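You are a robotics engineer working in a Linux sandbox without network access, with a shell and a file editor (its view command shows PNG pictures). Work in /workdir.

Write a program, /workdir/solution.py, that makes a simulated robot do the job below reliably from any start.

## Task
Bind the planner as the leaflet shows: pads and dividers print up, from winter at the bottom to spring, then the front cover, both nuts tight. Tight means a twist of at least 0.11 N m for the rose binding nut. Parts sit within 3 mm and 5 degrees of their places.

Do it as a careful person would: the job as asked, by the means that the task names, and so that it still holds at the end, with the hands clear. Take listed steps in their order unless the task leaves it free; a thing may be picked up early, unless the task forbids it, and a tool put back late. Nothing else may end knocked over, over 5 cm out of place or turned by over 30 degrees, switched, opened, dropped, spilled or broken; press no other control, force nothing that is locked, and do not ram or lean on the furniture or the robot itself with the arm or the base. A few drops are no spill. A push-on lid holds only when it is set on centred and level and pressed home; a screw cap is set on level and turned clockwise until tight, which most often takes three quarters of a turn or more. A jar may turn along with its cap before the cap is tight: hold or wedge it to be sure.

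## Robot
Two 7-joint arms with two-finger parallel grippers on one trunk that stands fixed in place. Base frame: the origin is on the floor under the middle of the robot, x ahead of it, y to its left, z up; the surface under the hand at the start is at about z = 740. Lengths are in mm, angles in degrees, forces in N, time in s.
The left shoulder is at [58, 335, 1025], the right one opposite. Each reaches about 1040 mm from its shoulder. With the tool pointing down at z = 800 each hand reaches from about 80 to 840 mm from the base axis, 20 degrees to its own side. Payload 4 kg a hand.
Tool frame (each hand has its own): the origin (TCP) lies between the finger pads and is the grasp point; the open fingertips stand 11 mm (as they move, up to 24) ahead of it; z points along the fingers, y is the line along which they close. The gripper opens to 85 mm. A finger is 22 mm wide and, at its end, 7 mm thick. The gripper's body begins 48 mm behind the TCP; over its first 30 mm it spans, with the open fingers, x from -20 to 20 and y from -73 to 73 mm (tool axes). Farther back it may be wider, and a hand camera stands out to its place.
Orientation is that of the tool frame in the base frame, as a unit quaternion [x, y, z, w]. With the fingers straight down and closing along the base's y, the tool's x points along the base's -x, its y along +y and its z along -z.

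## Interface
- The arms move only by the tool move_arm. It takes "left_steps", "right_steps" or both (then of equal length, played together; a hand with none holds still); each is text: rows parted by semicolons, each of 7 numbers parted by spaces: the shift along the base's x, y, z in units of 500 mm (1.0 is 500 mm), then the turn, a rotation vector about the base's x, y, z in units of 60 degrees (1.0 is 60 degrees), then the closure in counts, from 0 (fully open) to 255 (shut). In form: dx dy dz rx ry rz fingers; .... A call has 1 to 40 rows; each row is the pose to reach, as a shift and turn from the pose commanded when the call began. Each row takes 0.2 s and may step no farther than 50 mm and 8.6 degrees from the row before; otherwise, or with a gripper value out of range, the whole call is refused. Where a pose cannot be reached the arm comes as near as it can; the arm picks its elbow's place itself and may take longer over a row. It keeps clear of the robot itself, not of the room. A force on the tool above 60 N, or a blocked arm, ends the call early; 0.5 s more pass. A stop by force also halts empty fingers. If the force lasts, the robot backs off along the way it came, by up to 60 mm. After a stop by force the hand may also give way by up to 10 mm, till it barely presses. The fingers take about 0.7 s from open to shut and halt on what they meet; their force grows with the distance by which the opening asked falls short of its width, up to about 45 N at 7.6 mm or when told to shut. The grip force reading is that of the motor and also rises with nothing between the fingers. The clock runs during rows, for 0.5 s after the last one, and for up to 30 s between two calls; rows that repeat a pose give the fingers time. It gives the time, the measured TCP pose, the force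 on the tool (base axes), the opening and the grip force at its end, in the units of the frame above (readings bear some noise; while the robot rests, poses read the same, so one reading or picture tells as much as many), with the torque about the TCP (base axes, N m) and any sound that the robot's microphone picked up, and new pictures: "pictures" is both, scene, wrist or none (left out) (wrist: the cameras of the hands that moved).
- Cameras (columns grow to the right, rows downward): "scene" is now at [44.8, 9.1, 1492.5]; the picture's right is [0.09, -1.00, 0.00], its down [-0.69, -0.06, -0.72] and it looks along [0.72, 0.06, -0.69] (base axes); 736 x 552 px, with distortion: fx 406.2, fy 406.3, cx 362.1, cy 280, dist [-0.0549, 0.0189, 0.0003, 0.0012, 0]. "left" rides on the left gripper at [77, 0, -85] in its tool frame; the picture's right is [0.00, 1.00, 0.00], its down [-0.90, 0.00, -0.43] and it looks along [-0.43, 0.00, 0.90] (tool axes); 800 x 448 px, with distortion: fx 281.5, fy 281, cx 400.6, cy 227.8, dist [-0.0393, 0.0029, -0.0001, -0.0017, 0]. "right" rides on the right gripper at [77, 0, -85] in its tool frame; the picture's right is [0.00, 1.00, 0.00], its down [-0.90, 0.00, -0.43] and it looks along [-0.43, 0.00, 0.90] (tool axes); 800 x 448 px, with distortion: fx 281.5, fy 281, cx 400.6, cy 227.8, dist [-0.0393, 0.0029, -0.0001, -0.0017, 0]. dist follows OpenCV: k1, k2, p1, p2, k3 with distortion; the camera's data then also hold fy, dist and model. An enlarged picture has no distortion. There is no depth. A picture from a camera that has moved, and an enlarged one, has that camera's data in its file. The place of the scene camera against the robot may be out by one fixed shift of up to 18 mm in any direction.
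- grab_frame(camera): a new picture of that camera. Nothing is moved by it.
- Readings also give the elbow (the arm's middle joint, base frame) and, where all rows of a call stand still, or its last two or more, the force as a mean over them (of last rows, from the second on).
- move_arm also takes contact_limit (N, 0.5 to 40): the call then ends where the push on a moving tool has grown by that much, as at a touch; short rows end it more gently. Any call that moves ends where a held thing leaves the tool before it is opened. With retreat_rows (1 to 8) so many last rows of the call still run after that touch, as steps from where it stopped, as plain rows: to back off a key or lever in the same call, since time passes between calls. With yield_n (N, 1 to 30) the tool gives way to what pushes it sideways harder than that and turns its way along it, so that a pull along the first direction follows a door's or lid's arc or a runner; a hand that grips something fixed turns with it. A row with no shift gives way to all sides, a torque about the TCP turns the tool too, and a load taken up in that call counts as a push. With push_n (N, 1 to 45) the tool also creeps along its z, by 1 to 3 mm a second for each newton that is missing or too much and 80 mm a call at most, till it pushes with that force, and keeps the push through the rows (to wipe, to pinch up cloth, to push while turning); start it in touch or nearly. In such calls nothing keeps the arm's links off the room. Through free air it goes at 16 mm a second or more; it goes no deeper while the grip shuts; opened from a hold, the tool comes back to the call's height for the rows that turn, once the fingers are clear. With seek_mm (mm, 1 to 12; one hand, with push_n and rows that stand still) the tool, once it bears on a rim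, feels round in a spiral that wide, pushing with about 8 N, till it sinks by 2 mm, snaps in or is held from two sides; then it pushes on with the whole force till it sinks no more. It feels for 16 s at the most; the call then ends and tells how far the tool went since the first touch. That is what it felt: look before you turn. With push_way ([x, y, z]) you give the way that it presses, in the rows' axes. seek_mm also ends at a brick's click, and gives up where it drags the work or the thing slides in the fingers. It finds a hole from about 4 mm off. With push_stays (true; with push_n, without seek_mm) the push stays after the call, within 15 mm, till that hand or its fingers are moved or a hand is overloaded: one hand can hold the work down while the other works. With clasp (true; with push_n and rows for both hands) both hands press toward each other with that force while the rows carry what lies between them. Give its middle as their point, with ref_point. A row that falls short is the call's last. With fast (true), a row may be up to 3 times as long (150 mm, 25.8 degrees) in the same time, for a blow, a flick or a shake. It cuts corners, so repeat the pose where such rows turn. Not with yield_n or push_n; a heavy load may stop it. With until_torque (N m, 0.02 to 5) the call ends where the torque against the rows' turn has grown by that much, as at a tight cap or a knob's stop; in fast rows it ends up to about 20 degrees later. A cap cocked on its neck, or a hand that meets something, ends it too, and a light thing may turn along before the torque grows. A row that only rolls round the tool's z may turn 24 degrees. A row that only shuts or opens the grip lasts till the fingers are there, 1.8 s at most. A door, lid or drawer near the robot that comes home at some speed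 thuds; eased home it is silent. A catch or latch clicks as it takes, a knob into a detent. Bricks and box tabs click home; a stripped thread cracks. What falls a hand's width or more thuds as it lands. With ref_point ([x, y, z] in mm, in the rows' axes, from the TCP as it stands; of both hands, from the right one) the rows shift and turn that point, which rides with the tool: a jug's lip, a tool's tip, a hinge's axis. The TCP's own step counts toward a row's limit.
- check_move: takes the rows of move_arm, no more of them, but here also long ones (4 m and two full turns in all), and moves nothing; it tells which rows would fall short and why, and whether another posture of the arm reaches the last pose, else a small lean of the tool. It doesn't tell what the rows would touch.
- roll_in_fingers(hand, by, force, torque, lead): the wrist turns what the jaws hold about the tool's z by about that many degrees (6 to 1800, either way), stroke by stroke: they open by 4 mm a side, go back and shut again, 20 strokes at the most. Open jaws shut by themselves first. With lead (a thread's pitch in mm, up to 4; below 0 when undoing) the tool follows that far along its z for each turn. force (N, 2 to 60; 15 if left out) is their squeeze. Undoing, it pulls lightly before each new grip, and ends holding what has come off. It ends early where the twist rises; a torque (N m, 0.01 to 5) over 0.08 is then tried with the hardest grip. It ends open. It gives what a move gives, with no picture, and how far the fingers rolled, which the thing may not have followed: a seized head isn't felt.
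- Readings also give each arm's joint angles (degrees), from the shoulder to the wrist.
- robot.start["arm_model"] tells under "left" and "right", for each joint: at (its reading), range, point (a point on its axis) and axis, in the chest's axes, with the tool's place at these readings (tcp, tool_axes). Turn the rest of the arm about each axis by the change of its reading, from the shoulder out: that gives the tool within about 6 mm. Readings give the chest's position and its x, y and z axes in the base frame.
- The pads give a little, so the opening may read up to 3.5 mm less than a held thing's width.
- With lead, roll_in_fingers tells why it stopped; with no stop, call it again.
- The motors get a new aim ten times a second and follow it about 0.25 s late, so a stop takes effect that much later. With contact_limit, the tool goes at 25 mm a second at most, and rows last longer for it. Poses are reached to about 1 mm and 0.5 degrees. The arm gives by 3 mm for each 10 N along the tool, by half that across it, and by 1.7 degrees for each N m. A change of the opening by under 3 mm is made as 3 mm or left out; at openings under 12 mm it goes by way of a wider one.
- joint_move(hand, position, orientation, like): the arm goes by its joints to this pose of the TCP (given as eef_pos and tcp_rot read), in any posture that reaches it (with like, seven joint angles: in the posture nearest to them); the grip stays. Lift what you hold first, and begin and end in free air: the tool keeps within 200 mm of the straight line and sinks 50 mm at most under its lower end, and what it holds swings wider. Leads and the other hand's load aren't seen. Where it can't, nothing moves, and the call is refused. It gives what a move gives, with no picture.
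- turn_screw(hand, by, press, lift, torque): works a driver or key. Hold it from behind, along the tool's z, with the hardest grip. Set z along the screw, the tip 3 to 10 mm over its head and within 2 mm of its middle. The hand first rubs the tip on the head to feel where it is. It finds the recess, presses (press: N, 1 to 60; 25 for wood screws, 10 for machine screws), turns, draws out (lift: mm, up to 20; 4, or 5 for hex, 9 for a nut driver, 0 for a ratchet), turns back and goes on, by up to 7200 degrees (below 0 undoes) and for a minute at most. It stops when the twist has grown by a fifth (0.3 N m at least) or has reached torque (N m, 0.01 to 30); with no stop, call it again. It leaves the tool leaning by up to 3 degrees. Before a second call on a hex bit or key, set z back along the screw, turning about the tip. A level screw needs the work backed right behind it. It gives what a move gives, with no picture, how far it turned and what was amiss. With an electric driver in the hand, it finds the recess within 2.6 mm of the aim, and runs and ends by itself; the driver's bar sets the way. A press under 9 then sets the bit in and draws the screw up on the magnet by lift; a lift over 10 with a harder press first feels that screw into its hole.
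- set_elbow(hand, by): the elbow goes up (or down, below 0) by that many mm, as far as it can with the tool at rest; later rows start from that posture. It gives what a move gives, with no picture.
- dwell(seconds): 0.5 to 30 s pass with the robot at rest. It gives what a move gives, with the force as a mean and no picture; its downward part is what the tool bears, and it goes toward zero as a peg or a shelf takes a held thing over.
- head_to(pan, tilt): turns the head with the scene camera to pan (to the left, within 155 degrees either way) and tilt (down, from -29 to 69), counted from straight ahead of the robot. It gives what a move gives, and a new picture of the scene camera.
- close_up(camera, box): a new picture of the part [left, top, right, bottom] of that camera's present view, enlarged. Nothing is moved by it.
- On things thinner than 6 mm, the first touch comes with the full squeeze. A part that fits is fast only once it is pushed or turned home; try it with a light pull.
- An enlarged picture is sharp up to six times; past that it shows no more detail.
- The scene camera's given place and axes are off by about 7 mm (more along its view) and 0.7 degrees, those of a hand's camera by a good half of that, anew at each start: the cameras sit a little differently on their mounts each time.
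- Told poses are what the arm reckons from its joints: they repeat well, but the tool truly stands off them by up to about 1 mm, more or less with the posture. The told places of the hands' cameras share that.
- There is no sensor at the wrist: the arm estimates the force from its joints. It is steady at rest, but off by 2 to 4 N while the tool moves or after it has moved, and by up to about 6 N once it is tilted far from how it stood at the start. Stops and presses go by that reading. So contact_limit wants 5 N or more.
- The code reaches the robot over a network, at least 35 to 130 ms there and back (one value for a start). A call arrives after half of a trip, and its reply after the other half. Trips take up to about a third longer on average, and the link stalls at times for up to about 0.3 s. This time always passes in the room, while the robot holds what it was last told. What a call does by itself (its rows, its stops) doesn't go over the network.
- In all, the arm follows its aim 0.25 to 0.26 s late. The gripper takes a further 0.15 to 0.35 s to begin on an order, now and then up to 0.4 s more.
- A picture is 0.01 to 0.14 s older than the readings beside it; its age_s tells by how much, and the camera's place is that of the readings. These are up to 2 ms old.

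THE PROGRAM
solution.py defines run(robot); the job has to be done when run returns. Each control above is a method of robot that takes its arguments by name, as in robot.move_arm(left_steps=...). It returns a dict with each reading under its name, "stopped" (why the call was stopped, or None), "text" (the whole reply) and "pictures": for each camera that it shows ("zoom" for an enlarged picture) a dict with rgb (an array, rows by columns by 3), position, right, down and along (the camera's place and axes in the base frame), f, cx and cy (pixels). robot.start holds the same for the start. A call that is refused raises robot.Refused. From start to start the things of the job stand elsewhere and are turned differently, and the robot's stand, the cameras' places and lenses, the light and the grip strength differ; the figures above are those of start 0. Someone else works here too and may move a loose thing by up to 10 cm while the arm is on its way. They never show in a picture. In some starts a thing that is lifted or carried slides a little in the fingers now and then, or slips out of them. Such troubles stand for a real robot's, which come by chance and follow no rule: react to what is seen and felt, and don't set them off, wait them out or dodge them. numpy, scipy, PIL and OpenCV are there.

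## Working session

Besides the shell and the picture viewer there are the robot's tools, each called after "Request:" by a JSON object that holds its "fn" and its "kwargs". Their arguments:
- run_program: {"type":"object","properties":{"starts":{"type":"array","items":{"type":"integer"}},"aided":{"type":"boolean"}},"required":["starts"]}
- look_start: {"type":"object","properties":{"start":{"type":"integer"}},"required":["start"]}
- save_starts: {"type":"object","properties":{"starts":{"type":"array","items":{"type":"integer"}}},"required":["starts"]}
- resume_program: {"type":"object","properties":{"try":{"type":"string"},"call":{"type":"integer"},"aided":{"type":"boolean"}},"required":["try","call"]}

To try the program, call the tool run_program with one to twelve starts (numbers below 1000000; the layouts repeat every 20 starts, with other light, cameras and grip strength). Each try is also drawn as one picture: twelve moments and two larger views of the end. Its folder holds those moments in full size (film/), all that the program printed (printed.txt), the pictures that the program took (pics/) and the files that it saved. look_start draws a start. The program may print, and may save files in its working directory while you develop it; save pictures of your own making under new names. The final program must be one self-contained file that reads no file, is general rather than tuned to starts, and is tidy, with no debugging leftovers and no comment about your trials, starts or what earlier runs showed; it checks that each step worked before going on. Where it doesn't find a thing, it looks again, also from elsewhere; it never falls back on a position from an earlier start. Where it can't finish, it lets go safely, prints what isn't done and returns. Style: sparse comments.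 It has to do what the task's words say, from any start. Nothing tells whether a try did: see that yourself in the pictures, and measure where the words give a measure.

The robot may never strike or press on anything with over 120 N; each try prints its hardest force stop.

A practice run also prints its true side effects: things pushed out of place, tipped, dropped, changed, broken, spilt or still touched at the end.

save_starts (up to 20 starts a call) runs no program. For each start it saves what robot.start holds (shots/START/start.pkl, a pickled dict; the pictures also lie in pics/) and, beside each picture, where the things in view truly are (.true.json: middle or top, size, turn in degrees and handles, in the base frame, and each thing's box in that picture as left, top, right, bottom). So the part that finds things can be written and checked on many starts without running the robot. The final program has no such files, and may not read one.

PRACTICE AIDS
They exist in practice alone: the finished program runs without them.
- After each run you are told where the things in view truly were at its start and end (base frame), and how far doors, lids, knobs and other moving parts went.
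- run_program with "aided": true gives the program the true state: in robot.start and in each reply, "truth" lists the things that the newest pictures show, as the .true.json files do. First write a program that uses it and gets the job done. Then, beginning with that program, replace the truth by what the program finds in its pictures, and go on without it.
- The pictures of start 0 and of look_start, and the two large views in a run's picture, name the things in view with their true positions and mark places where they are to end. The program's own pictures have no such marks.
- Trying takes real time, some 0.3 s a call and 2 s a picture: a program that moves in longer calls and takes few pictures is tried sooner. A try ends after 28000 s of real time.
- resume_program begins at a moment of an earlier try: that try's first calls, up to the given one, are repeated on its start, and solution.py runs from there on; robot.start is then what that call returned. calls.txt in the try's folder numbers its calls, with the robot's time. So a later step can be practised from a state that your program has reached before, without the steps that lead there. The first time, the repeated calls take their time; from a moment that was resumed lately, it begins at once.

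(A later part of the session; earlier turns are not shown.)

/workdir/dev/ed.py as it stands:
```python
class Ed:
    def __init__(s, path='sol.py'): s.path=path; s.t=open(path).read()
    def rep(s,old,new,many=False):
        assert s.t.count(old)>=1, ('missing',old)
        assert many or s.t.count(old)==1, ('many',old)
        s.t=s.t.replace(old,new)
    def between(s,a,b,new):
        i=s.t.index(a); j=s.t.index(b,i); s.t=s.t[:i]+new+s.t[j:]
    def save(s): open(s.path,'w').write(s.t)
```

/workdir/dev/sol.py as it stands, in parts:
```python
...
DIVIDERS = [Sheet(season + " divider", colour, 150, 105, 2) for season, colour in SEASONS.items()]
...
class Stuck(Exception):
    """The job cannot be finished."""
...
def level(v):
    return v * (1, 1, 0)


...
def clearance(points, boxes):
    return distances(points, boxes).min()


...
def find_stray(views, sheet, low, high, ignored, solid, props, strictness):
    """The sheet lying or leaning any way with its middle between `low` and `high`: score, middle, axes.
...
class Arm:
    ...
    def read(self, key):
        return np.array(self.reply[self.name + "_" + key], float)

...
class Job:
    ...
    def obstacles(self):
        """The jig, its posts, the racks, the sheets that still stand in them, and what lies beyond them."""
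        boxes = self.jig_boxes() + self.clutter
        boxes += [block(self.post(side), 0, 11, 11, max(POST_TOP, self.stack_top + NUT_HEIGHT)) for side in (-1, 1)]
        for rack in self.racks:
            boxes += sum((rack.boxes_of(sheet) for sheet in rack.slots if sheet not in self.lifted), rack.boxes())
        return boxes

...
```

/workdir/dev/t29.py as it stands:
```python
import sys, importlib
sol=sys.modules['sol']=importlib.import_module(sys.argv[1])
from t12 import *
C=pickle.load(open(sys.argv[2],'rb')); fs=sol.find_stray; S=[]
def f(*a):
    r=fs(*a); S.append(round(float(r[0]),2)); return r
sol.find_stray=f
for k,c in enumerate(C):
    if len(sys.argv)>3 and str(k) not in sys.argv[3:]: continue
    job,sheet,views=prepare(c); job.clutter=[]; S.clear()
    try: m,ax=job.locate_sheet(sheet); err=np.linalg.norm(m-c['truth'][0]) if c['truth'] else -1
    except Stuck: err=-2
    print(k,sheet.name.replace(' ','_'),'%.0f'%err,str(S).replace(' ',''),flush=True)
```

```bash
cd /workdir/dev; cat > p13.py <<'EOF'
from ed import Ed
e=Ed()
e.rep('''                cost += max(0, 4 - clearance(lying, self.obstacles())) + max(0, abs(end[1] - self.jig[1]) - outmost) / 2
                if not flat:
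''','''                cost += max(0, 4 - clearance(lying, self.obstacles()))
                if not flat:
                    cost += max(0, abs(end[1] - self.jig[1]) - outmost) / 2
''')
e.rep('''                raise Stuck("the %s is not on the table" % sheet.name)
''','''                raise Stuck("the %s is not on the table" % sheet.name)
        if sheet in DIVIDERS and np.linalg.norm(level(middle - self.jig)) < 10:
            # A divider short of the posts makes the pad under it look like a divider that is on them.
            short = find_stray(views, sheet, self.jig - (90, 90, 10), self.jig + (-15, 90, 60), twins, *around, 2)
            if short[0] > 0.66 * score:
                score, middle, axes = short
''')
e.save()
EOF
python3 p13.py; awk 'length>120 {print FNR": "length}' sol.py; export OMP_NUM_THREADS=1; (python3 t28.py 2 | awk 'NR==2 || !/grip/ || /Counter/' | cut -c1-150 > /tmp/s.txt &); python3 t29.py sol c41.pkl | tr '\n' ';' | sed 's/_divider/D/g; s/_pad/P/g'; echo; cat /tmp/s.txt; awk '/= plan_face_grip left at .* 14[89]\.[0-9]* +80[34]/{c++} c==1' ../runs/041_start26/printed.txt | sed -E 's/ F\[.*\] w/ w/; s/  +/ /g' | cut -c1-130 | head -16
```

```text
0 autumnD 7 [0.98];1 autumnD 6 [0.72];2 autumnD 6 [0.59];3 summerD 7 [0.77];4 summerD 8 [0.75];5 springP 1 [0.56];6 springP 2 [0.67];7 springP 2 [0.56];8 front_cover 1 [0.64];9 winterP 3 [0.88];10 autumnP 2 [0.46];11 autumnP 2 [0.53];12 summerD 9 [0.8];13 summerP 215 [0.81];14 summerD 9 [0.81];15 summerD 9 [0.87];16 summerD 8 [0.52];17 springD 6 [0.75,0.31];18 springD 6 [0.67,0.61];19 winterP 1 [1.02];20 summerP 1 [0.58];21 summerP 2 [0.46];22 summerD 7 [0.64];23 front_cover 2 [0.52];24 autumnP 2 [0.52];25 autumnP 2 [0.43];26 winterD 6 [1.09,0.34];27 autumnP 2 [0.43];28 autumnP 2 [0.41];29 autumnP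 1 [0.38];30 autumnP 1 [0.54];31 autumnP 2 [0.33,0.33,0.08];32 autumnD 7 [0.73];33 autumnD 6 [0.79];34 autumnD 7 [0.55];35 springP 2 [0.82];36 springD 6 [0.46];37 springD 8 [0.66];
 = plan_face_grip left at [605.66 149.31 803.55] z [ 0.74 -0.54 -0.4 ] y [ 0.03 -0.57 0.82] open 34 dip 0
## read_sheet (front cover, [671.03 107.78 772.45], [[ 1. -0.04 0.03] [ 0.05 0.82 -0.57] [-0. 0.57 0.82]])
568 t=998.5 move r p[ 651.4 -62.9 1009.3] e-230 q[ 28 32 -5 76 22 50 -42] w85.0 g0 
569 pic grab_frame right
570 pic close_up right
571 t=1001.0 join r p[ 589.8 -280.6 1009.8] e-336 q[ 0 33 -10 69 6 79 -9] w85.0 g0 
 = find_holes None
 = find_holes None
572 t=1003.0 move r p[ 652.2 -132.3 1009.3] e-264 q[ 21 28 -4 84 19 44 -35] w85.0 g0 
573 pic grab_frame right
574 pic close_up right
575 t=1005.6 join r p[ 590.5 -280.7 1010.7] e-338 q[ -1 33 -11 68 6 79 -9] w85.0 g0 
 = find_holes None
 = find_holes [[632.56 70.49 750.95] [712.46 74.59 750.89]]
 = shows_print True
 = read_sheet [[-1. 0.04 0.03] [-0.05 -0.82 -0.57] [ 0. -0.57 0.82]]
```

```bash
cd /workdir/dev; sleep 45; cat /tmp/s.txt; awk '/= plan_face_grip left at .* 14[89]\.[0-9]* +80[34]/{c++} c==1' ../runs/041_start26/printed.txt | grep " l p" | sed -E 's/ F\[.*\] w/ w/; s/  +/ /g' | cut -c1-90 | head -40 | awk 'NR%2==1'; python3 - <<'EOF'
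import ast,re
t=open('sol.py').read(); tree=ast.parse(t)
names=[n.name for n in ast.walk(tree) if isinstance(n,(ast.FunctionDef,ast.ClassDef))]
names+=[x.id for n in tree.body if isinstance(n,ast.Assign) for tg in n.targets for x in ast.walk(tg) if isinstance(x,ast.Name)]
names+=[a.name for n in tree.body if isinstance(n,ast.ImportFrom) for a in n.names]
print('unused',[n for n in set(names) if len(re.findall(r'\b%s\b'%n,t))<2])
for f in ast.walk(tree):
    if isinstance(f,ast.FunctionDef):
        st={x.id for x in ast.walk(f) if isinstance(x,ast.Name) and isinstance(x.ctx,ast.Store)}|{a.arg for a in f.args.args}
        ld={x.id for x in ast.walk(f) if isinstance(x,ast.Name) and isinstance(x.ctx,ast.Load)}
        u=st-ld-{'_','self'}
        if u: print(f.name,u)
EOF
```

```text
576 t=1007.4 move l p[ 599. 219. 1014.2] e316 q[ 5 34 -11 66 5 78 -22] w33.5 g0 
578 t=1009.7 move l p[ 619.9 97.6 1023.8] e259 q[ 17 38 -8 58 3 77 -44] w33.5 g0 
580 t=1012.0 move l p[ 639.2 -23.5 1031.3] e183 q[ 30 46 -4 42 3 81 -66] w33.5 g0 
582 t=1014.1 move l p[ 627.3 -17.2 1014. ] e230 q[ 29 31 -4 79 4 40 -68] w33.5 g0 
584 t=1016.6 move l p[604.8 -4. 979.5] e211 q[ 35 31 5 123 2 -40 -68] w33.5 g0 
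586 t=1019.7 move l p[583.2 115.1 922.9] e271 q[ 15 37 5 136 27 -61 -70] w33.5 g0 
588 t=1022.0 move l p[572.4 173.9 820.7] e315 q[ 3 58 8 136 37 -80 -61] w33.5 g0 
590 t=1026.1 move l p[606.1 148.7 804.2] e294 q[ 7 59 6 129 33 -75 -63] w13.3 g0 
592 t=1028.2 move l p[605.4 149.6 848.9] e296 q[ 7 51 6 131 35 -70 -67] w2.7 g37 
594 t=1030.6 move l p[605.1 97.7 923.1] e267 q[ 15 38 4 131 26 -57 -72] w2.7 g37 
596 t=1033.8 move l p[604.3 -3.4 980.1] e212 q[ 35 31 5 123 2 -40 -68] w2.7 g37 
598 t=1036.7 move l p[615.5 -10.4 996.6] e241 q[ 31 25 0 105 6 2 -69] w2.7 g37 
600 t=1039.9 move l p[ 638.6 -24.1 1029.5] e184 q[ 30 45 -3 43 2 80 -65] w2.7 g36 
602 t=1042.4 move l p[ 641.2 -3. 1037.9] e198 q[ 26 47 -10 38 7 86 -24] w2.7 g37 
604 t=1045.6 move l p[ 647.8 24.3 1021. ] e297 q[ 8 40 -27 62 5 62 14] w2.7 g36 
606 t=1048.6 set_ l p[ 650.3 43.1 1004. ] e323 q[ 3 36 -15 77 -31 49 60] w2.7 g37 
608 t=1051.1 set_ l p[653.7 60.4 984.7] e366 q[ -6 44 -16 80 -52 55 99] w2.7 g37 
623 t=1070.4 move l p[658.5 78.7 966.5] e424 q[-14 57 -23 70 -53 68 118] w26.1 g0 
625 t=1072.5 move l p[658.2 120.1 984.2] e422 q[-15 55 -15 69 -57 76 119] w26.1 g0 
627 t=1074.6 move l p[ 657.5 162.1 1001.1] e412 q[-13 53 -4 67 -62 86 121] w26.1 g0 
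unused []
park {'attempt'}
work {'count'}
pick_sheet {'attempt'}
thread_sheet {'attempt'}
recover_sheet {'attempt'}
inspect_nut {'attempt'}
fetch_nut {'attempt'}
mount_nut {'attempt'}
```

```bash
cd /workdir; cat /tmp/s.txt 2>/dev/null; ls runs | tail -8; wc -l dev/sol.py; cp dev/sol.py dev/sol_v12.py; cp dev/sol.py solution.py; python3 -c "import ast;ast.parse(open('solution.py').read())"; ps aux | grep t28 | head
```

```text
040_start25
040_start29
040_start34
040_start37
041_start26
041_start29
041_start32
041_start34
1784 dev/sol.py
agent     9822  0.0  0.0   4320  2656 ?        S    02:23   0:00 grep t28
```

```bash
cd /workdir; sed -n 1,620p solution.py
```

```text
"""Binds the season planner: nine sheets onto the two posts, then both nuts."""
from collections import namedtuple
from contextlib import suppress
from itertools import permutations, product

import cv2
import numpy as np
from scipy.optimize import least_squares, linear_sum_assignment
from scipy.spatial.distance import cdist
from scipy.spatial.transform import Rotation

X, Y, Z = np.eye(3)

# Sizes in mm, heights in the base frame.
TABLE = 740.0
JIG_TOP, POST_TOP, SLOT_FLOOR = TABLE + 38, TABLE + 77, TABLE + 8
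BACK_COVER = np.array([113.0, 158.0])
POST_AHEAD, POST_GAP, HOLE, TAB, SLOT_PITCH = 41.5, 80.0, 3.9, 14.0, 40.0
NUT_RADIUS, NUT_FACE, NUT_HEIGHT, THREAD_PITCH = 11.5, 10.52, 12.0, 1.0

Sheet = namedtuple("Sheet", "name colour length depth thick")
SEASONS = {"winter": "blue", "autumn": "orange", "summer": "yellow", "spring": "green"}
PADS = [Sheet(season + " pad", colour, 150, 105, 5) for season, colour in SEASONS.items()]
DIVIDERS = [Sheet(season + " divider", colour, 150, 105, 2) for season, colour in SEASONS.items()]
FRONT_COVER = Sheet("front cover", "pink", 158, 113, 3)
ORDER = [sheet for pair in zip(PADS, DIVIDERS) for sheet in pair] + [FRONT_COVER]

# Colour: hue, its full and its last tolerance, least and full chroma.
COLOURS = {
    "orange": (24, 8, 16, 0.1, 0.45), "yellow": (56, 16, 26, 0.1, 0.4), "green": (130, 25, 55, 0.04, 0.2),
    "blue": (218, 15, 40, 0.12, 0.36), "pink": (338, 15, 35, 0.1, 0.35), "gold": (41, 10, 20, 0.15, 0.4),
    "rose": (17, 10, 20, 0.03, 0.14),
}
TABLE_TINT = np.array([0.83, 1.0, 1.2])

# The hand, in tool axes.
CAMERA = np.array([77.0, 0.0, -85.0])
WRIST, FOREARM, FINGERTIP, FINGER_HALF = 309.5, 314.0, 23.7, 11.0
REACH = 710.0
SHUT, AJAR, LOOSE = 0.0, 26.0, 34.0
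ELBOW_UP = [7, 45, 0, 70, 0, 70, -7]


class Retry(Exception):
    """A step did not work and may be tried again."""


class Stuck(Exception):
    """The job cannot be finished."""


# ---------------------------------------------------------------- geometry

def unit(v):
    return np.asarray(v, float) / np.linalg.norm(v)


def turn(axis, degrees):
    return Rotation.from_rotvec(unit(axis) * degrees, degrees=True).as_matrix()


def turn_between(start, end):
    return Rotation.from_matrix(end @ start.T).as_rotvec(degrees=True)


def heading(degrees):
    return turn(Z, degrees) @ X


def bearing(v):
    return np.degrees(np.arctan2(v[1], v[0]))


def level(v):
    return v * (1, 1, 0)


def frame(z, y):
    return np.column_stack([np.cross(y, z), y, z])


def leaning(lean, yaw=0.0):
    """Tool pointing down, tipped forward by `lean`, with its camera on the far side."""
    return turn(Z, yaw) @ turn(Y, -lean) @ frame(-Z, -Y)


def twist(axes):
    """Bearing of the hand's camera once the tool is swung straight down."""
    return bearing(Rotation.align_vectors([-Z], [axes[:, 2]])[0].apply(axes[:, 0]))


def wrapped(degrees):
    return (degrees + 180) % 360 - 180


Box = namedtuple("Box", "centre axes half")


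def block(centre, yaw, half_x, half_y, top):
    """A box that stands on the table."""
    return Box(np.r_[centre[:2], TABLE], turn(Z, yaw), np.array([half_x, half_y, top - TABLE]))


def distances(points, boxes):
    """How far each point is from the nearest box; below zero inside."""
    least = np.full(points.shape[:-1], np.inf)
    for box in boxes:
        gaps = np.abs((points - box.centre) @ box.axes) - box.half
        least = np.minimum(least, np.linalg.norm(np.maximum(gaps, 0), axis=-1) + np.minimum(gaps.max(-1), 0))
    return least


def clearance(points, boxes):
    return distances(points, boxes).min()


def plane(origin, a, b, half_a, half_b, step):
    """Grid of points, rows along a and columns along b."""
    rows, cols = (np.arange(-round(h / step), round(h / step) + 1) * step for h in (half_a, half_b))
    return origin + rows[:, None, None] * a + cols[None, :, None] * b


def outline(sheet, grow=0.0, count=8):
    """Points round the sheet in its own frame (x along the long edges), and their outward normals."""
    half = np.array([sheet.length, sheet.depth, 0]) / 2
    steps = (np.arange(count) + 0.5) / count * 2 - 1
    spots = [(sign * side + share * along, sign * side)
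             for side, along in ((X, Y), (Y, X)) for sign in (-1, 1) for share in steps]
    points, normals = np.array(spots).transpose(1, 0, 2)
    return points * (half + grow), normals


def ramp(values, low, high):
    return np.clip((values - low) / (high - low), 0, 1)


def peak(score):
    return np.unravel_index(np.argmax(score), score.shape)


def disc(radius, step, inner=-1.0):
    span = np.arange(-np.ceil(radius / step), np.ceil(radius / step) + 1) * step
    r = np.hypot(span[:, None], span)
    mask = ((r <= radius) & (r >= inner)).astype(np.float32)
    return mask / mask.sum()


# ---------------------------------------------------------------- pictures

class Eye:
    """Corrections for one camera: its mount (shift and turn in camera axes) and its colour gains."""

    def __init__(self):
        self.mount, self.gain = np.zeros(6), np.ones(3, np.float32)

    def balance(self, view):
        grid = plane(np.array([700, 0, TABLE]), X, Y, 160, 450, 4)
        seen = view.sample(cv2.GaussianBlur(view.raw, (0, 0), 2), grid)[view.sees(grid)]
        seen = seen[(seen.min(1) > 0.12) & (seen.max(1) < 0.95)]
        tints = np.log(seen / seen[:, 1:2] / TABLE_TINT)[:, ::2]
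        counts, reds, blues = np.histogram2d(*tints.T, 60, [[-0.6, 0.6]] * 2)
        row, col = peak(cv2.GaussianBlur(counts, (0, 0), 1.5))
        gain = np.exp(-np.array([reds[row] + 0.01, 0, blues[col] + 0.01]))
        self.gain = (gain / gain.mean()).astype(np.float32)


class View:
    """A picture with its camera."""

    def __init__(self, picture, eye):
        self.eye = eye
        self.raw = np.asarray(picture["rgb"], np.float32) / 255
        self.size = np.array(self.raw.shape[1::-1])
        self.told_at = np.array(picture["position"], float)
        axes = np.array([picture[key] for key in ("right", "down", "along")], float).T
        self.told_axes = Rotation.from_matrix(axes).as_matrix()
        self.focal = np.array([picture["f"], picture.get("fy") or picture["f"]], float)
        self.centre = np.array([picture["cx"], picture["cy"]], float)
        self.dist = np.zeros(5) if picture.get("dist") is None else np.array(picture["dist"], float)

    @property
    def at(self):
        return self.told_at + self.told_axes @ self.eye.mount[:3]

    @property
    def axes(self):
        return self.told_axes @ Rotation.from_rotvec(self.eye.mount[3:], degrees=True).as_matrix()

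    def rgb(self, blur=0.7, burnt=0.0):
        """The balanced picture; an overexposed channel counts as `burnt` at least."""
        lost = ramp(self.raw, 0.94, 1) * np.maximum(burnt - self.eye.gain, 0)
        return cv2.GaussianBlur(self.raw * self.eye.gain + lost, (0, 0), blur)

    def project(self, points):
        d = (np.asarray(points, float) - self.at) @ self.axes
        x, y = (np.clip(d[..., i] / np.maximum(d[..., 2], 1), -2, 2) for i in (0, 1))
        k1, k2, p1, p2, k3 = self.dist
        r = x * x + y * y
        g = 1 + r * (k1 + r * (k2 + r * k3))
        bent = [x * g + 2 * p1 * x * y + p2 * (r + 2 * x * x), y * g + p1 * (r + 2 * y * y) + 2 * p2 * x * y]
        return self.centre + self.focal * np.stack(bent, -1)

    def sees(self, points, margin=2):
        uv = self.project(points)
        return np.all((uv > margin) & (uv < self.size - 1 - margin), axis=-1)

    def sample(self, image, points):
        """The image at a rows x columns array of points."""
        uv = self.project(points).astype(np.float32)
        return cv2.remap(image, uv[..., 0], uv[..., 1], cv2.INTER_LINEAR)

    def likeness(self, colour):
        hue, saturation, value = cv2.split(cv2.cvtColor(self.rgb(burnt=1.05), cv2.COLOR_RGB2HSV))
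        middle, near, far, least, full = COLOURS[colour]
        like = ramp(np.abs(wrapped(hue - middle)), far, near) * ramp(saturation * value, least, full)
        return like.astype(np.float32)

    def paleness(self):
        """How much lighter than the table round it each pixel is, unless it is strongly coloured."""
        rgb = self.rgb() + 1e-3
        table = ramp(np.abs(np.log(rgb / rgb[..., 1:2] / TABLE_TINT)).max(2), 0.15, 0.08) + 1e-3
        light, weight = (cv2.blur(layer, (241, 241)) for layer in (table * rgb[..., 1], table))
        return ramp(rgb[..., 1] * weight / light, 1.04, 1.18) * ramp(np.ptp(rgb, axis=2), 0.5, 0.35)

    def rescaled(self, points, factor):
        """The points moved along their lines of sight."""
        return self.at + (points - self.at) * factor


def find_jig(views):
    """Middle and yaw of the pink back cover, or None."""
    grid = plane(np.array([720, 0, JIG_TOP]), X, Y, 300, 450, 2)
    best, found = 0.7, None
    for view in views:
        pink = (view.sample(view.likeness("pink"), grid) > 0.5).astype(np.uint8)
        pink = cv2.morphologyEx(pink, cv2.MORPH_OPEN, np.ones((5, 5), np.uint8))
        for contour in cv2.findContours(pink, cv2.RETR_EXTERNAL, cv2.CHAIN_APPROX_NONE)[0]:
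            (col, row), size, angle = cv2.minAreaRect(contour)
            size = 2 * np.array(size) + 2
            fit = 4 * cv2.contourArea(contour) / size.prod() - np.abs(np.sort(size) / BACK_COVER - 1).sum()
            if fit > best:
                yaw = -angle + (90 if size[0] < size[1] else 0)
                best, found = fit, (grid[0, 0] + 2 * (row * X + col * Y), (yaw + 90) % 180 - 90)
    return found


def cover_rim(view, centre, yaw):
    """Points on the back cover's outline as the view sees it, and their outward normals."""
    spots = []
    for sign in (-1, 1):
        spots += [(sign * BACK_COVER[0] / 2, s, 0, sign, 0, 0) for s in np.linspace(-58, 58, 16)]
        spots += [(s, sign * BACK_COVER[1] / 2, 0, 0, sign, 0) for s in np.linspace(-36, 36, 12)]
    points, normals = np.array(spots).reshape(-1, 2, 3).transpose(1, 0, 2) @ turn(Z, yaw).T
    facing = np.sum((view.at - centre - points) * normals, 1) > 0
    return centre + points - FRONT_COVER.thick * facing[:, None] * Z, normals


def mark_rim(view, centre, yaw, reach):
    """Where the picture shows that outline: which points, their pixels, and mm per pixel across it."""
    rgb = view.rgb(0.5)
    pink = np.minimum(rgb[..., 0], rgb[..., 2] + 0.1) - rgb[..., 1]
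    points, normals = cover_rim(view, centre, yaw)
    offsets = np.linspace(-reach, reach, 81)
    rays = points[:, None] + offsets[None, :, None] * normals[:, None]
    profiles = view.sample(pink, rays)
    slopes = cv2.GaussianBlur(np.gradient(profiles, axis=1), (0, 1), 2.5)
    used = (profiles[:, :6].mean(1) > 0.08) & (profiles[:, -6:].mean(1) < 0.03) & view.sees(rays).all(1)
    points = (points + offsets[np.argmin(slopes, 1), None] * normals)[used]
    along = view.project(points + np.cross(Z, normals[used])) - view.project(points)
    return used, view.project(points), along[:, ::-1] * (1, -1) / np.sum(along ** 2, 1, keepdims=True)


def calibrate(views, eyes, centre, yaw):
    """Fits the jig's pose and the cameras' mounts to the back cover's outline; also gives the misfit."""
    prior = state = np.r_[centre, yaw, 0, np.zeros(6 * len(eyes))]
    spread = np.r_[50, 50, 1, 20, 0.5, np.tile([3, 3, 5, 0.4, 0.4, 0.4], len(eyes))]

    def misfit(values, marks):
        for eye, mount in zip(eyes, values[5:].reshape(-1, 6)):
            eye.mount = mount.copy()
        parts = []
        for view, (used, pixels, across) in zip(views, marks):
            points, normals = cover_rim(view, values[:3], values[3])
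            parts.append(np.sum((view.project((points + values[4] * normals)[used]) - pixels) * across, 1))
        return np.r_[np.concatenate(parts) / 2, (values - prior) / spread]

    for reach in (18, 6, 3):
        marks = [mark_rim(view, state[:3], state[3], reach) for view in views]
        state = least_squares(misfit, state, args=(marks,), loss="soft_l1", f_scale=0.3).x
        errors = 2 * np.abs(misfit(state, marks)[:-len(state)])
    enough = np.mean([used.mean() for used, _, _ in marks]) > 0.4
    return np.r_[state[:2], JIG_TOP], state[3], np.median(errors) if enough else np.inf


def edge_scores(views, likes, sheet, centre, yaw, reach, step):
    """How well the top edge of the sheet, standing at each place round `centre`, fits the views."""
    along, across = heading(yaw), heading(yaw + 90)
    origin = np.r_[centre[:2], SLOT_FLOOR + sheet.depth]
    half, rim = round(sheet.length / 2 / step), round((sheet.length / 2 + 8) / step)
    grid = plane(origin, along, across, (round(reach[0] / step) + rim) * step, reach[1], step)
    rows = np.arange(rim, len(grid) - rim)
    gap = max(2.0, 1.5 * step)
    total = 0
    for view, like in zip(views, likes):
        side = np.clip((view.at - grid[0]) @ across / 3, -1, 1)
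        inner = view.sample(like, grid - side[:, None] * across * max(0, sheet.thick - gap) / 2)
        low, high = (view.sample(like, grid + s * across * (sheet.thick + gap) / 2) for s in (-1, 1))
        sums = np.cumsum(inner - (low * (1 + side) + high * (1 - side)) / 2, 0)
        total = total + 2 * (sums[rows + half] - sums[rows - half]) - (sums[rows + rim] - sums[rows - rim])
    return (total / (2 * half * len(views))).astype(np.float32), grid[rows]


def find_slots(views, slots, centre, yaws, reach, step=2.0):
    """Best place for a row of slots, given as offset: sheets it may hold. Score, middle, yaw, single scores."""
    sheets = [sheet for sheet in ORDER if any(sheet in options for options in slots.values())]
    likes = {sheet: [view.likeness(sheet.colour) for view in views] for sheet in sheets}
    margin = round(max(map(abs, slots)) / step)
    best = (-np.inf,)
    for yaw in yaws:
        maps = {}
        for sheet in sheets:
            score, places = edge_scores(views, likes[sheet], sheet, centre, yaw, (reach, reach + margin * step), step)
            maps[sheet] = (score + cv2.dilate(score, np.ones((1, 3), np.uint8))) / 2
        cols = np.arange(margin, places.shape[1] - margin)
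        each = {(u, sheet): maps[sheet][:, cols + round(u / step)] for u in slots for sheet in slots[u]}
        total = np.mean([np.max([each[u, sheet] for sheet in slots[u]], 0) for u in slots], 0)
        row, col = peak(total)
        if total[row, col] > best[0]:
            best = total[row, col], places[row, cols[col]], yaw, {key: s[row, col] for key, s in each.items()}
    return best


def find_edge(view, sheet, centre, yaw):
    """One standing sheet near that place: score, middle of its top edge, yaw."""
    likes = [view.likeness(sheet.colour)]
    best = (-np.inf,)
    for trial in yaw + np.arange(-5, 5.1, 0.5):
        score, places = edge_scores([view], likes, sheet, centre, trial, (20, 14), 0.5)
        if score.max() > best[0]:
            best = score.max(), places[peak(score)], trial
    return best


def fit_rim(view, centre, a, b, radii, faintest=(0.3, 0.2)):
    """Circle where the plain colour at radii[0] ends on the way to radii[-1]: middle, radius, share found.

    An edge counts from the `faintest` shares of the strongest edge on its own spoke and on a typical one.
    """
    angles = np.linspace(0, 2 * np.pi, 48, endpoint=False)
    spokes = np.column_stack([np.cos(angles), np.sin(angles)])
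    smooth = view.rgb(1.0)
    for _ in range(2):
        profiles = view.sample(smooth, centre + (spokes @ [a, b])[:, None] * radii[None, :, None])
        slope = np.linalg.norm(np.gradient(profiles, axis=1), axis=2)
        crest = (slope >= np.roll(slope, 1, 1)) & (slope >= np.roll(slope, -1, 1))
        crest &= slope > np.maximum(faintest[0] * slope.max(1, keepdims=True), faintest[1] * np.median(slope.max(1)))
        found = radii[np.argmax(crest, 1)]
        fit = least_squares(lambda c, rim: np.linalg.norm(rim - c[:2], axis=1) - c[2], [0, 0, np.median(found)],
                            args=(spokes * found[:, None],), loss="cauchy", f_scale=0.15)
        centre = centre + fit.x[:2] @ [a, b]
    return centre, fit.x[2], np.mean(np.abs(fit.fun) < 0.3)


def find_holes(view, middle, a, b):
    """The two punched holes near `middle` in the plane of a and b, in the order of b, or None."""
    step = 0.5
    grid = plane(middle, a, b, 34, 76, step)
    flat = cv2.GaussianBlur(view.sample(view.rgb(), grid), (0, 0), 0.8)
    slope = np.sqrt(sum(np.sum(np.gradient(flat, axis=k) ** 2, 2) for k in (0, 1)))
    slope = np.tanh(slope / (4 * np.median(slope) + 0.02)).astype(np.float32)
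    score = cv2.filter2D(slope, -1, disc(HOLE + 0.5, step, HOLE - 0.5)) - cv2.filter2D(slope, -1, disc(8, step, 6))
    score *= view.sees(grid, 20)
    spots = np.argwhere((score == cv2.dilate(score, np.ones((9, 9), np.uint8))) & (score > 0.2))
    best, found = 0.35, None
    for one, two in permutations(spots, 2):
        rows, cols = step * (two - one)
        if cols > 2 * abs(rows) and abs(np.hypot(rows, cols) - POST_GAP) < 4:
            between = np.linspace(one, two, 60)[8:-8].round().astype(int)
            merit = min(score[tuple(one)], score[tuple(two)]) - slope[tuple(between.T)].mean()
            if merit > best:
                best, found = merit, (grid[tuple(one)], grid[tuple(two)])
    if found is None:
        return None
    holes = np.array([fit_rim(view, hole, a, b, np.linspace(6, 2, 41))[0] for hole in found])
    return view.rescaled(holes, POST_GAP / np.linalg.norm(holes[1] - holes[0]))


def find_tip(view, guess):
    """Middle of a post's gold tip near `guess`, or None."""
    step, below = 0.1, 2.0
    grid = plane(guess - below * Z, X, Y, 9, 9, step)
    gold = view.sample(view.likeness("gold"), grid)
    ring = disc(4.2, step, 3.2)
    span = (np.arange(len(ring)) - len(ring) // 2) * step
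    away = unit(level(guess - view.at))
    ring *= span[:, None] * away[0] + span * away[1] > -1.5
    score = cv2.filter2D(gold, -1, disc(2.9, step)) - cv2.filter2D(gold, -1, ring / ring.sum())
    return grid[peak(score)] + below * Z if score.max() > 0.5 else None


def sheet_rise(view, sheet, middle, a, b):
    """How far the sheet's face lies above the plane through its holes' `middle`, told by its width."""
    offsets = np.linspace(-8, 8, 65)
    width = sheet.length + 0.5
    for sign in (-1, 1):
        points = middle + np.linspace(-8, 3, 12)[:, None] * a + sign * sheet.length / 2 * b
        profile = view.sample(view.rgb(), points[:, None] + sign * offsets[None, :, None] * b).mean(0)
        unlike = np.linalg.norm(profile - profile[:8].mean(0), axis=1)
        width += offsets[np.argmax(unlike > max(0.06, 0.35 * unlike[:52].max()))]
    return (view.at[2] - middle[2]) * (1 - sheet.length / width)


def shows_print(view, middle, a, b):
    face = view.sample(view.rgb(), plane(middle - 38 * a, a, b, 20, 50, 1))
    margin = np.median(view.sample(view.rgb(), plane(middle, a, b, 3, 25, 1)), (0, 1))
    return np.mean(np.linalg.norm(face - margin, axis=2) > 0.22) > 0.08


def find_table_edge(views, jig):
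    """The x at which the table ends in front of the jig."""
    grid = plane(np.r_[jig[0] - 240, jig[1], TABLE], X, Y, 110, 160, 1)
    steps = [np.median(np.gradient(view.sample(view.rgb(), grid), axis=0), 1) for view in views]
    return grid[np.argmax(np.median(np.linalg.norm(steps, axis=2), 0)), 0, 0]


def find_clutter(views, grid):
    """Yields a roomy block round each thing that lies on that part of the table."""
    odd, table = np.ones(grid.shape[:2], np.uint8), np.log(TABLE_TINT)
    for view in views:
        rgb = view.sample(view.rgb(), grid) + 1e-3
        tint = np.log(rgb / rgb[..., 1:2])
        tint -= np.clip(tint @ table / (table @ table), 0, 2)[..., None] * table
        odd &= ((np.linalg.norm(tint, axis=2) > 0.2) | (rgb.max(2) < 0.2)) & view.sees(grid)
    count, labels = cv2.connectedComponents(cv2.morphologyEx(odd, cv2.MORPH_OPEN, np.ones((4, 4), np.uint8)))
    for spots in (grid[labels == label] for label in range(1, count)):
        yield block((spots.min(0) + spots.max(0)) / 2, 0, *np.ptp(spots, axis=0)[:2] / 2 + TAB, TABLE + 40)


def find_stray(views, sheet, low, high, ignored, solid, props, strictness):
    """The sheet lying or leaning any way with its middle between `low` and `high`: score, middle, axes.

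    Colour on the `ignored` boxes does not count. The sheet cannot lie inside the `solid` ones, and it stands
    clear of the table only beside one of the `props`.
    """
    maps = []
    for view in views:
        colour, rgb, pale = view.likeness(sheet.colour), view.rgb(), view.paleness()
        if sheet.colour != "blue":
            colour = colour ** 0.5
        elif sheet in PADS:
            colour = np.maximum(ramp(colour, 0.6, 1), pale * ramp(rgb[..., 2] - rgb[..., :2].max(2), -0.1, 0))
        else:
            deep = np.maximum(ramp(rgb[..., 2] / (rgb.min(2) + 0.03), 1.6, 2.1), ramp(np.ptp(rgb, axis=2), 0.34, 0.48))
            colour = deep * (rgb[..., 2] > 1.1 * rgb[..., :2].max(2))
        for box in ignored:
            corners = box.centre + np.array(list(product((-1, 1), (-1, 1), (0, 1)))) * (box.half + 3) @ box.axes.T
            cv2.fillConvexPoly(colour, cv2.convexHull(view.project(corners).astype(np.int32)), 0)
        white = np.maximum(pale, ramp(rgb.min(2), 0.3, 0.5) * ramp(np.ptp(rgb, axis=2), 0.2, 0.12))
        face = np.maximum(colour, 0.8 * white * (sheet not in DIVIDERS))
        maps.append(np.dstack([colour, face, rgb[..., ::2]]).astype(np.float32))
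    body = plane(np.zeros(3), X, Y, 48, 24, 24).reshape(-1, 3)

    def rate(middles, turns, blurred, width):
        inner, outer, axes = outline(sheet, -width)[0], outline(sheet, 1.3 * width)[0], turns.as_matrix()
        points = middles[:, None] + np.r_[inner, outer, body] @ axes.transpose(0, 2, 1)
        marks, weights = [], []
        for view, image in zip(views, blurred):
            rim, beyond, face = np.split(view.sample(image, points), [len(inner), 2 * len(inner)], 1)
            step = ramp(np.abs(rim - beyond)[..., 2:].sum(2), 0.03, 0.25)
            marks.append(np.mean(rim[..., 0] * (0.5 + step) - beyond[..., 0], 1) * face[..., 1].mean(1) ** strictness)
            sight = middles - view.at
            facing = np.abs(np.sum(sight * axes[..., 2], 1)) / np.linalg.norm(sight, axis=1)
            weights.append(np.minimum(facing, 0.4) * view.sees(middles, 30) * ramp(np.abs(sight[:, 1]), 650, 350))
        sunk = np.maximum(TABLE - 3 - points[:, :len(inner), 2], 0).mean(1)
        sunk += np.maximum(-3 - distances(points[:, -len(body):], solid), 0).mean(1)
        afloat = np.maximum(np.minimum(points[..., 2].max(1) - TABLE - 45, distances(middles, props) - 80), 0)
        outside = np.any((middles < low) | (middles > high), 1)
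        return np.sum(np.multiply(marks, weights), 0) / (np.sum(weights, 0) + 0.4) - (sunk + afloat) / 50 - outside

    rng = np.random.default_rng(0)
    shares = rng.random((30000, 6))
    angles = np.column_stack([180 * shares[:, 3], 90 * shares[:, 4] ** 2, 90 * (shares[:, 5] > 0.7)])
    angles[::2, 1] *= -1
    turns = Rotation.from_euler("ZXZ", angles, degrees=True)
    middles = low + (high - low) * shares[:, :3] ** (1, 1, 5)
    middles[:, 2] += np.abs(turns.as_matrix()[:, 2, :2]) @ (sheet.length / 2, sheet.depth / 2)
    for keep, width, rounds in ((500, 12, 30), (150, 6, 50), (40, 3, 100), (10, 2, 150)):
        blurred = [cv2.GaussianBlur(image, (0, 0), width / 3) for image in maps]
        scores = rate(middles, turns, blurred, width)
        best = np.argsort(-scores)[:keep]
        middles, turns, scores = middles[best], turns[best], scores[best]
        for _ in range(rounds):
            steps = rng.normal(0, width, (keep, 6)) * rng.uniform(0.1, 1.2, (keep, 1))
            trials = middles + steps[:, :3], Rotation.from_rotvec(steps[:, 3:], degrees=True) * turns
            marks = rate(*trials, blurred, width)
            better = (marks > scores)[:, None]
            middles, scores = np.where(better, trials[0], middles), np.maximum(marks, scores)
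            turns = Rotation.from_quat(np.where(better, trials[1].as_quat(), turns.as_quat()))
    best = np.argmax(scores)
    return scores[best], middles[best], turns[best].as_matrix()


def find_nuts(views, floor):
    """Nut-sized rose spots resting at that height, as (score, place), the best first."""
    step = 1.5
    grid = plane(np.array([700, 0, floor + 8]), X, Y, 240, 480, step)
    scores, seen = [], []
    for view in views:
        rose = view.sample(view.likeness("rose"), grid)
        score = cv2.filter2D(rose, -1, disc(10, step)) - 1.5 * cv2.filter2D(rose, -1, disc(23, step, 17))
        seen.append(view.sees(grid, 8))
        scores.append(np.maximum(score, 0) * seen[-1])
    score = cv2.GaussianBlur(np.sum(scores, 0) / np.maximum(np.sum(seen, 0), 1), (0, 0), 1)
    spots = np.argwhere((score == cv2.dilate(score, np.ones((17, 17), np.uint8))) & (score > 0.4))
    return sorted(((score[tuple(s)], grid[tuple(s)] - 8 * Z) for s in spots), key=lambda spot: -spot[0])


def find_nut_face(view, guess, reach):
    """Middle of a nut's round upper face near `guess`, or None."""
    step = 0.25
    rim = round(13 / step)
    grid = plane(guess, X, Y, reach + 13, reach + 13, step)
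    flat = cv2.GaussianBlur(view.sample(view.rgb(), grid), (0, 0), 1.3)
    slope = np.sqrt(sum(np.sum(np.gradient(flat, axis=k) ** 2, 2) for k in (0, 1)))
    slope = np.minimum(slope / 0.02, 1).astype(np.float32)
    rose = view.sample(view.likeness("rose"), grid)
    score = cv2.filter2D(slope, -1, disc(12, step, 10)) + cv2.filter2D(rose - slope, -1, disc(8.5, step, 4.5))
    score = score[rim:-rim, rim:-rim]
    centre = grid[rim:-rim, rim:-rim][peak(score)]
    centre, radius, share = fit_rim(view, centre, X, Y, np.linspace(7.5, 13, 111), (0.1, 0.15))
    if score.max() < 0.9 or share < 0.55 or not 9 < radius < 12.5:
        return None
    return view.rescaled(centre, NUT_FACE / radius)


def shows_bore(view, middle, a, b):
    """Whether the nut's face in the plane of a and b is the one with the threaded hole."""
    grid = plane(middle, a, b, 8, 8, 0.25)
    light, r = view.sample(view.rgb(), grid).sum(2), np.linalg.norm(grid - middle, axis=2)
    return np.percentile(light[r < 3.5], 25) < 0.65 * np.median(light[(r > 5) & (r < 8)])


def find_nut_on_edge(view, guess):
    """Middle and axis of a nut that stands on its rim near `guess`, or None."""
    step = 0.25
    grid = plane(guess, X, Y, 26, 26, step)
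    rgb = view.sample(view.rgb(), grid)
    for warm in (view.sample(view.likeness("rose"), grid) > 0.3, rgb[..., 0] > 1.1 * rgb[..., 2]):
        warm = cv2.morphologyEx(warm.astype(np.uint8), cv2.MORPH_CLOSE, np.ones((7, 7)))
        for contour in cv2.findContours(warm, cv2.RETR_EXTERNAL, cv2.CHAIN_APPROX_NONE)[0]:
            (col, row), size, angle = cv2.minAreaRect(contour)
            if 10 < min(size) * step < 18 and 19 < max(size) * step < 27:
                return grid[0, 0] + step * (row * X + col * Y), heading(-angle + (90 if size[0] < size[1] else 0))
    return None


# ---------------------------------------------------------------- arms

class Arm:
    """One arm with its hand and camera. Poses are (place, axes) of the tool in the base frame."""

    def __init__(self, robot, name):
        self.robot, self.name = robot, name
        self.side = 1 if name == "left" else -1
        self.shoulder = np.array([58, 335 * self.side, 1025.0])
        self.home = np.array([590, 280 * self.side, 1010.0])
        self.reply, self.opening = robot.start, 85.0
        self.commanded = self.at, self.axes
        self.eye = Eye()
        self.lens = View(robot.start["pictures"][name], self.eye)
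        self.lens_at = self.axes.T @ (self.lens.told_at - self.at)
        self.lens_axes = self.axes.T @ self.lens.told_axes

    def read(self, key):
        return np.array(self.reply[self.name + "_" + key], float)

    @property
    def at(self):
        return self.read("eef_pos")

    @property
    def axes(self):
        return Rotation.from_quat(self.read("tcp_rot")).as_matrix()

    @property
    def width(self):
        return float(self.read("gripper_width"))

    @property
    def loaded(self):
        return self.opening == SHUT and self.width > 1

    @property
    def parked(self):
        return np.linalg.norm(self.at - self.home) < 12

    def reaches(self, at, axes):
        return 330 < np.linalg.norm(at - WRIST * axes[:, 2] - self.shoulder) < REACH

    def sticks_out(self, at, axes):
        """Whether the elbow would stand outside the shoulder with the wrist straight."""
        return self.side * (at - (WRIST + FOREARM) * axes[:, 2] - self.shoulder)[1] > 0

    def drawn_in(self, at, axes, yaw):
        """The place, moved back against that bearing as far as the reach needs."""
        places = [at - pull * heading(yaw) for pull in range(0, 150, 10)]
        return next((p for p in places if np.linalg.norm(p - WRIST * axes[:, 2] - self.shoulder) < REACH), places[-1])

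    def overreach(self, y):
        """How far that y lies in the room that the other hand needs for waiting."""
        return max(0, -self.side * y - 110)

    def facing(self, point):
        return bearing(point - self.shoulder)

    def hanging(self, at, yaw, least=0):
        """Tool axes pointing down with the camera toward `yaw`, tipped outward as far as the reach needs."""
        for lean in range(least, 45, 2):
            axes = turn(heading(self.facing(at) + 90), -lean) @ leaning(0, yaw)
            if self.reaches(at, axes):
```

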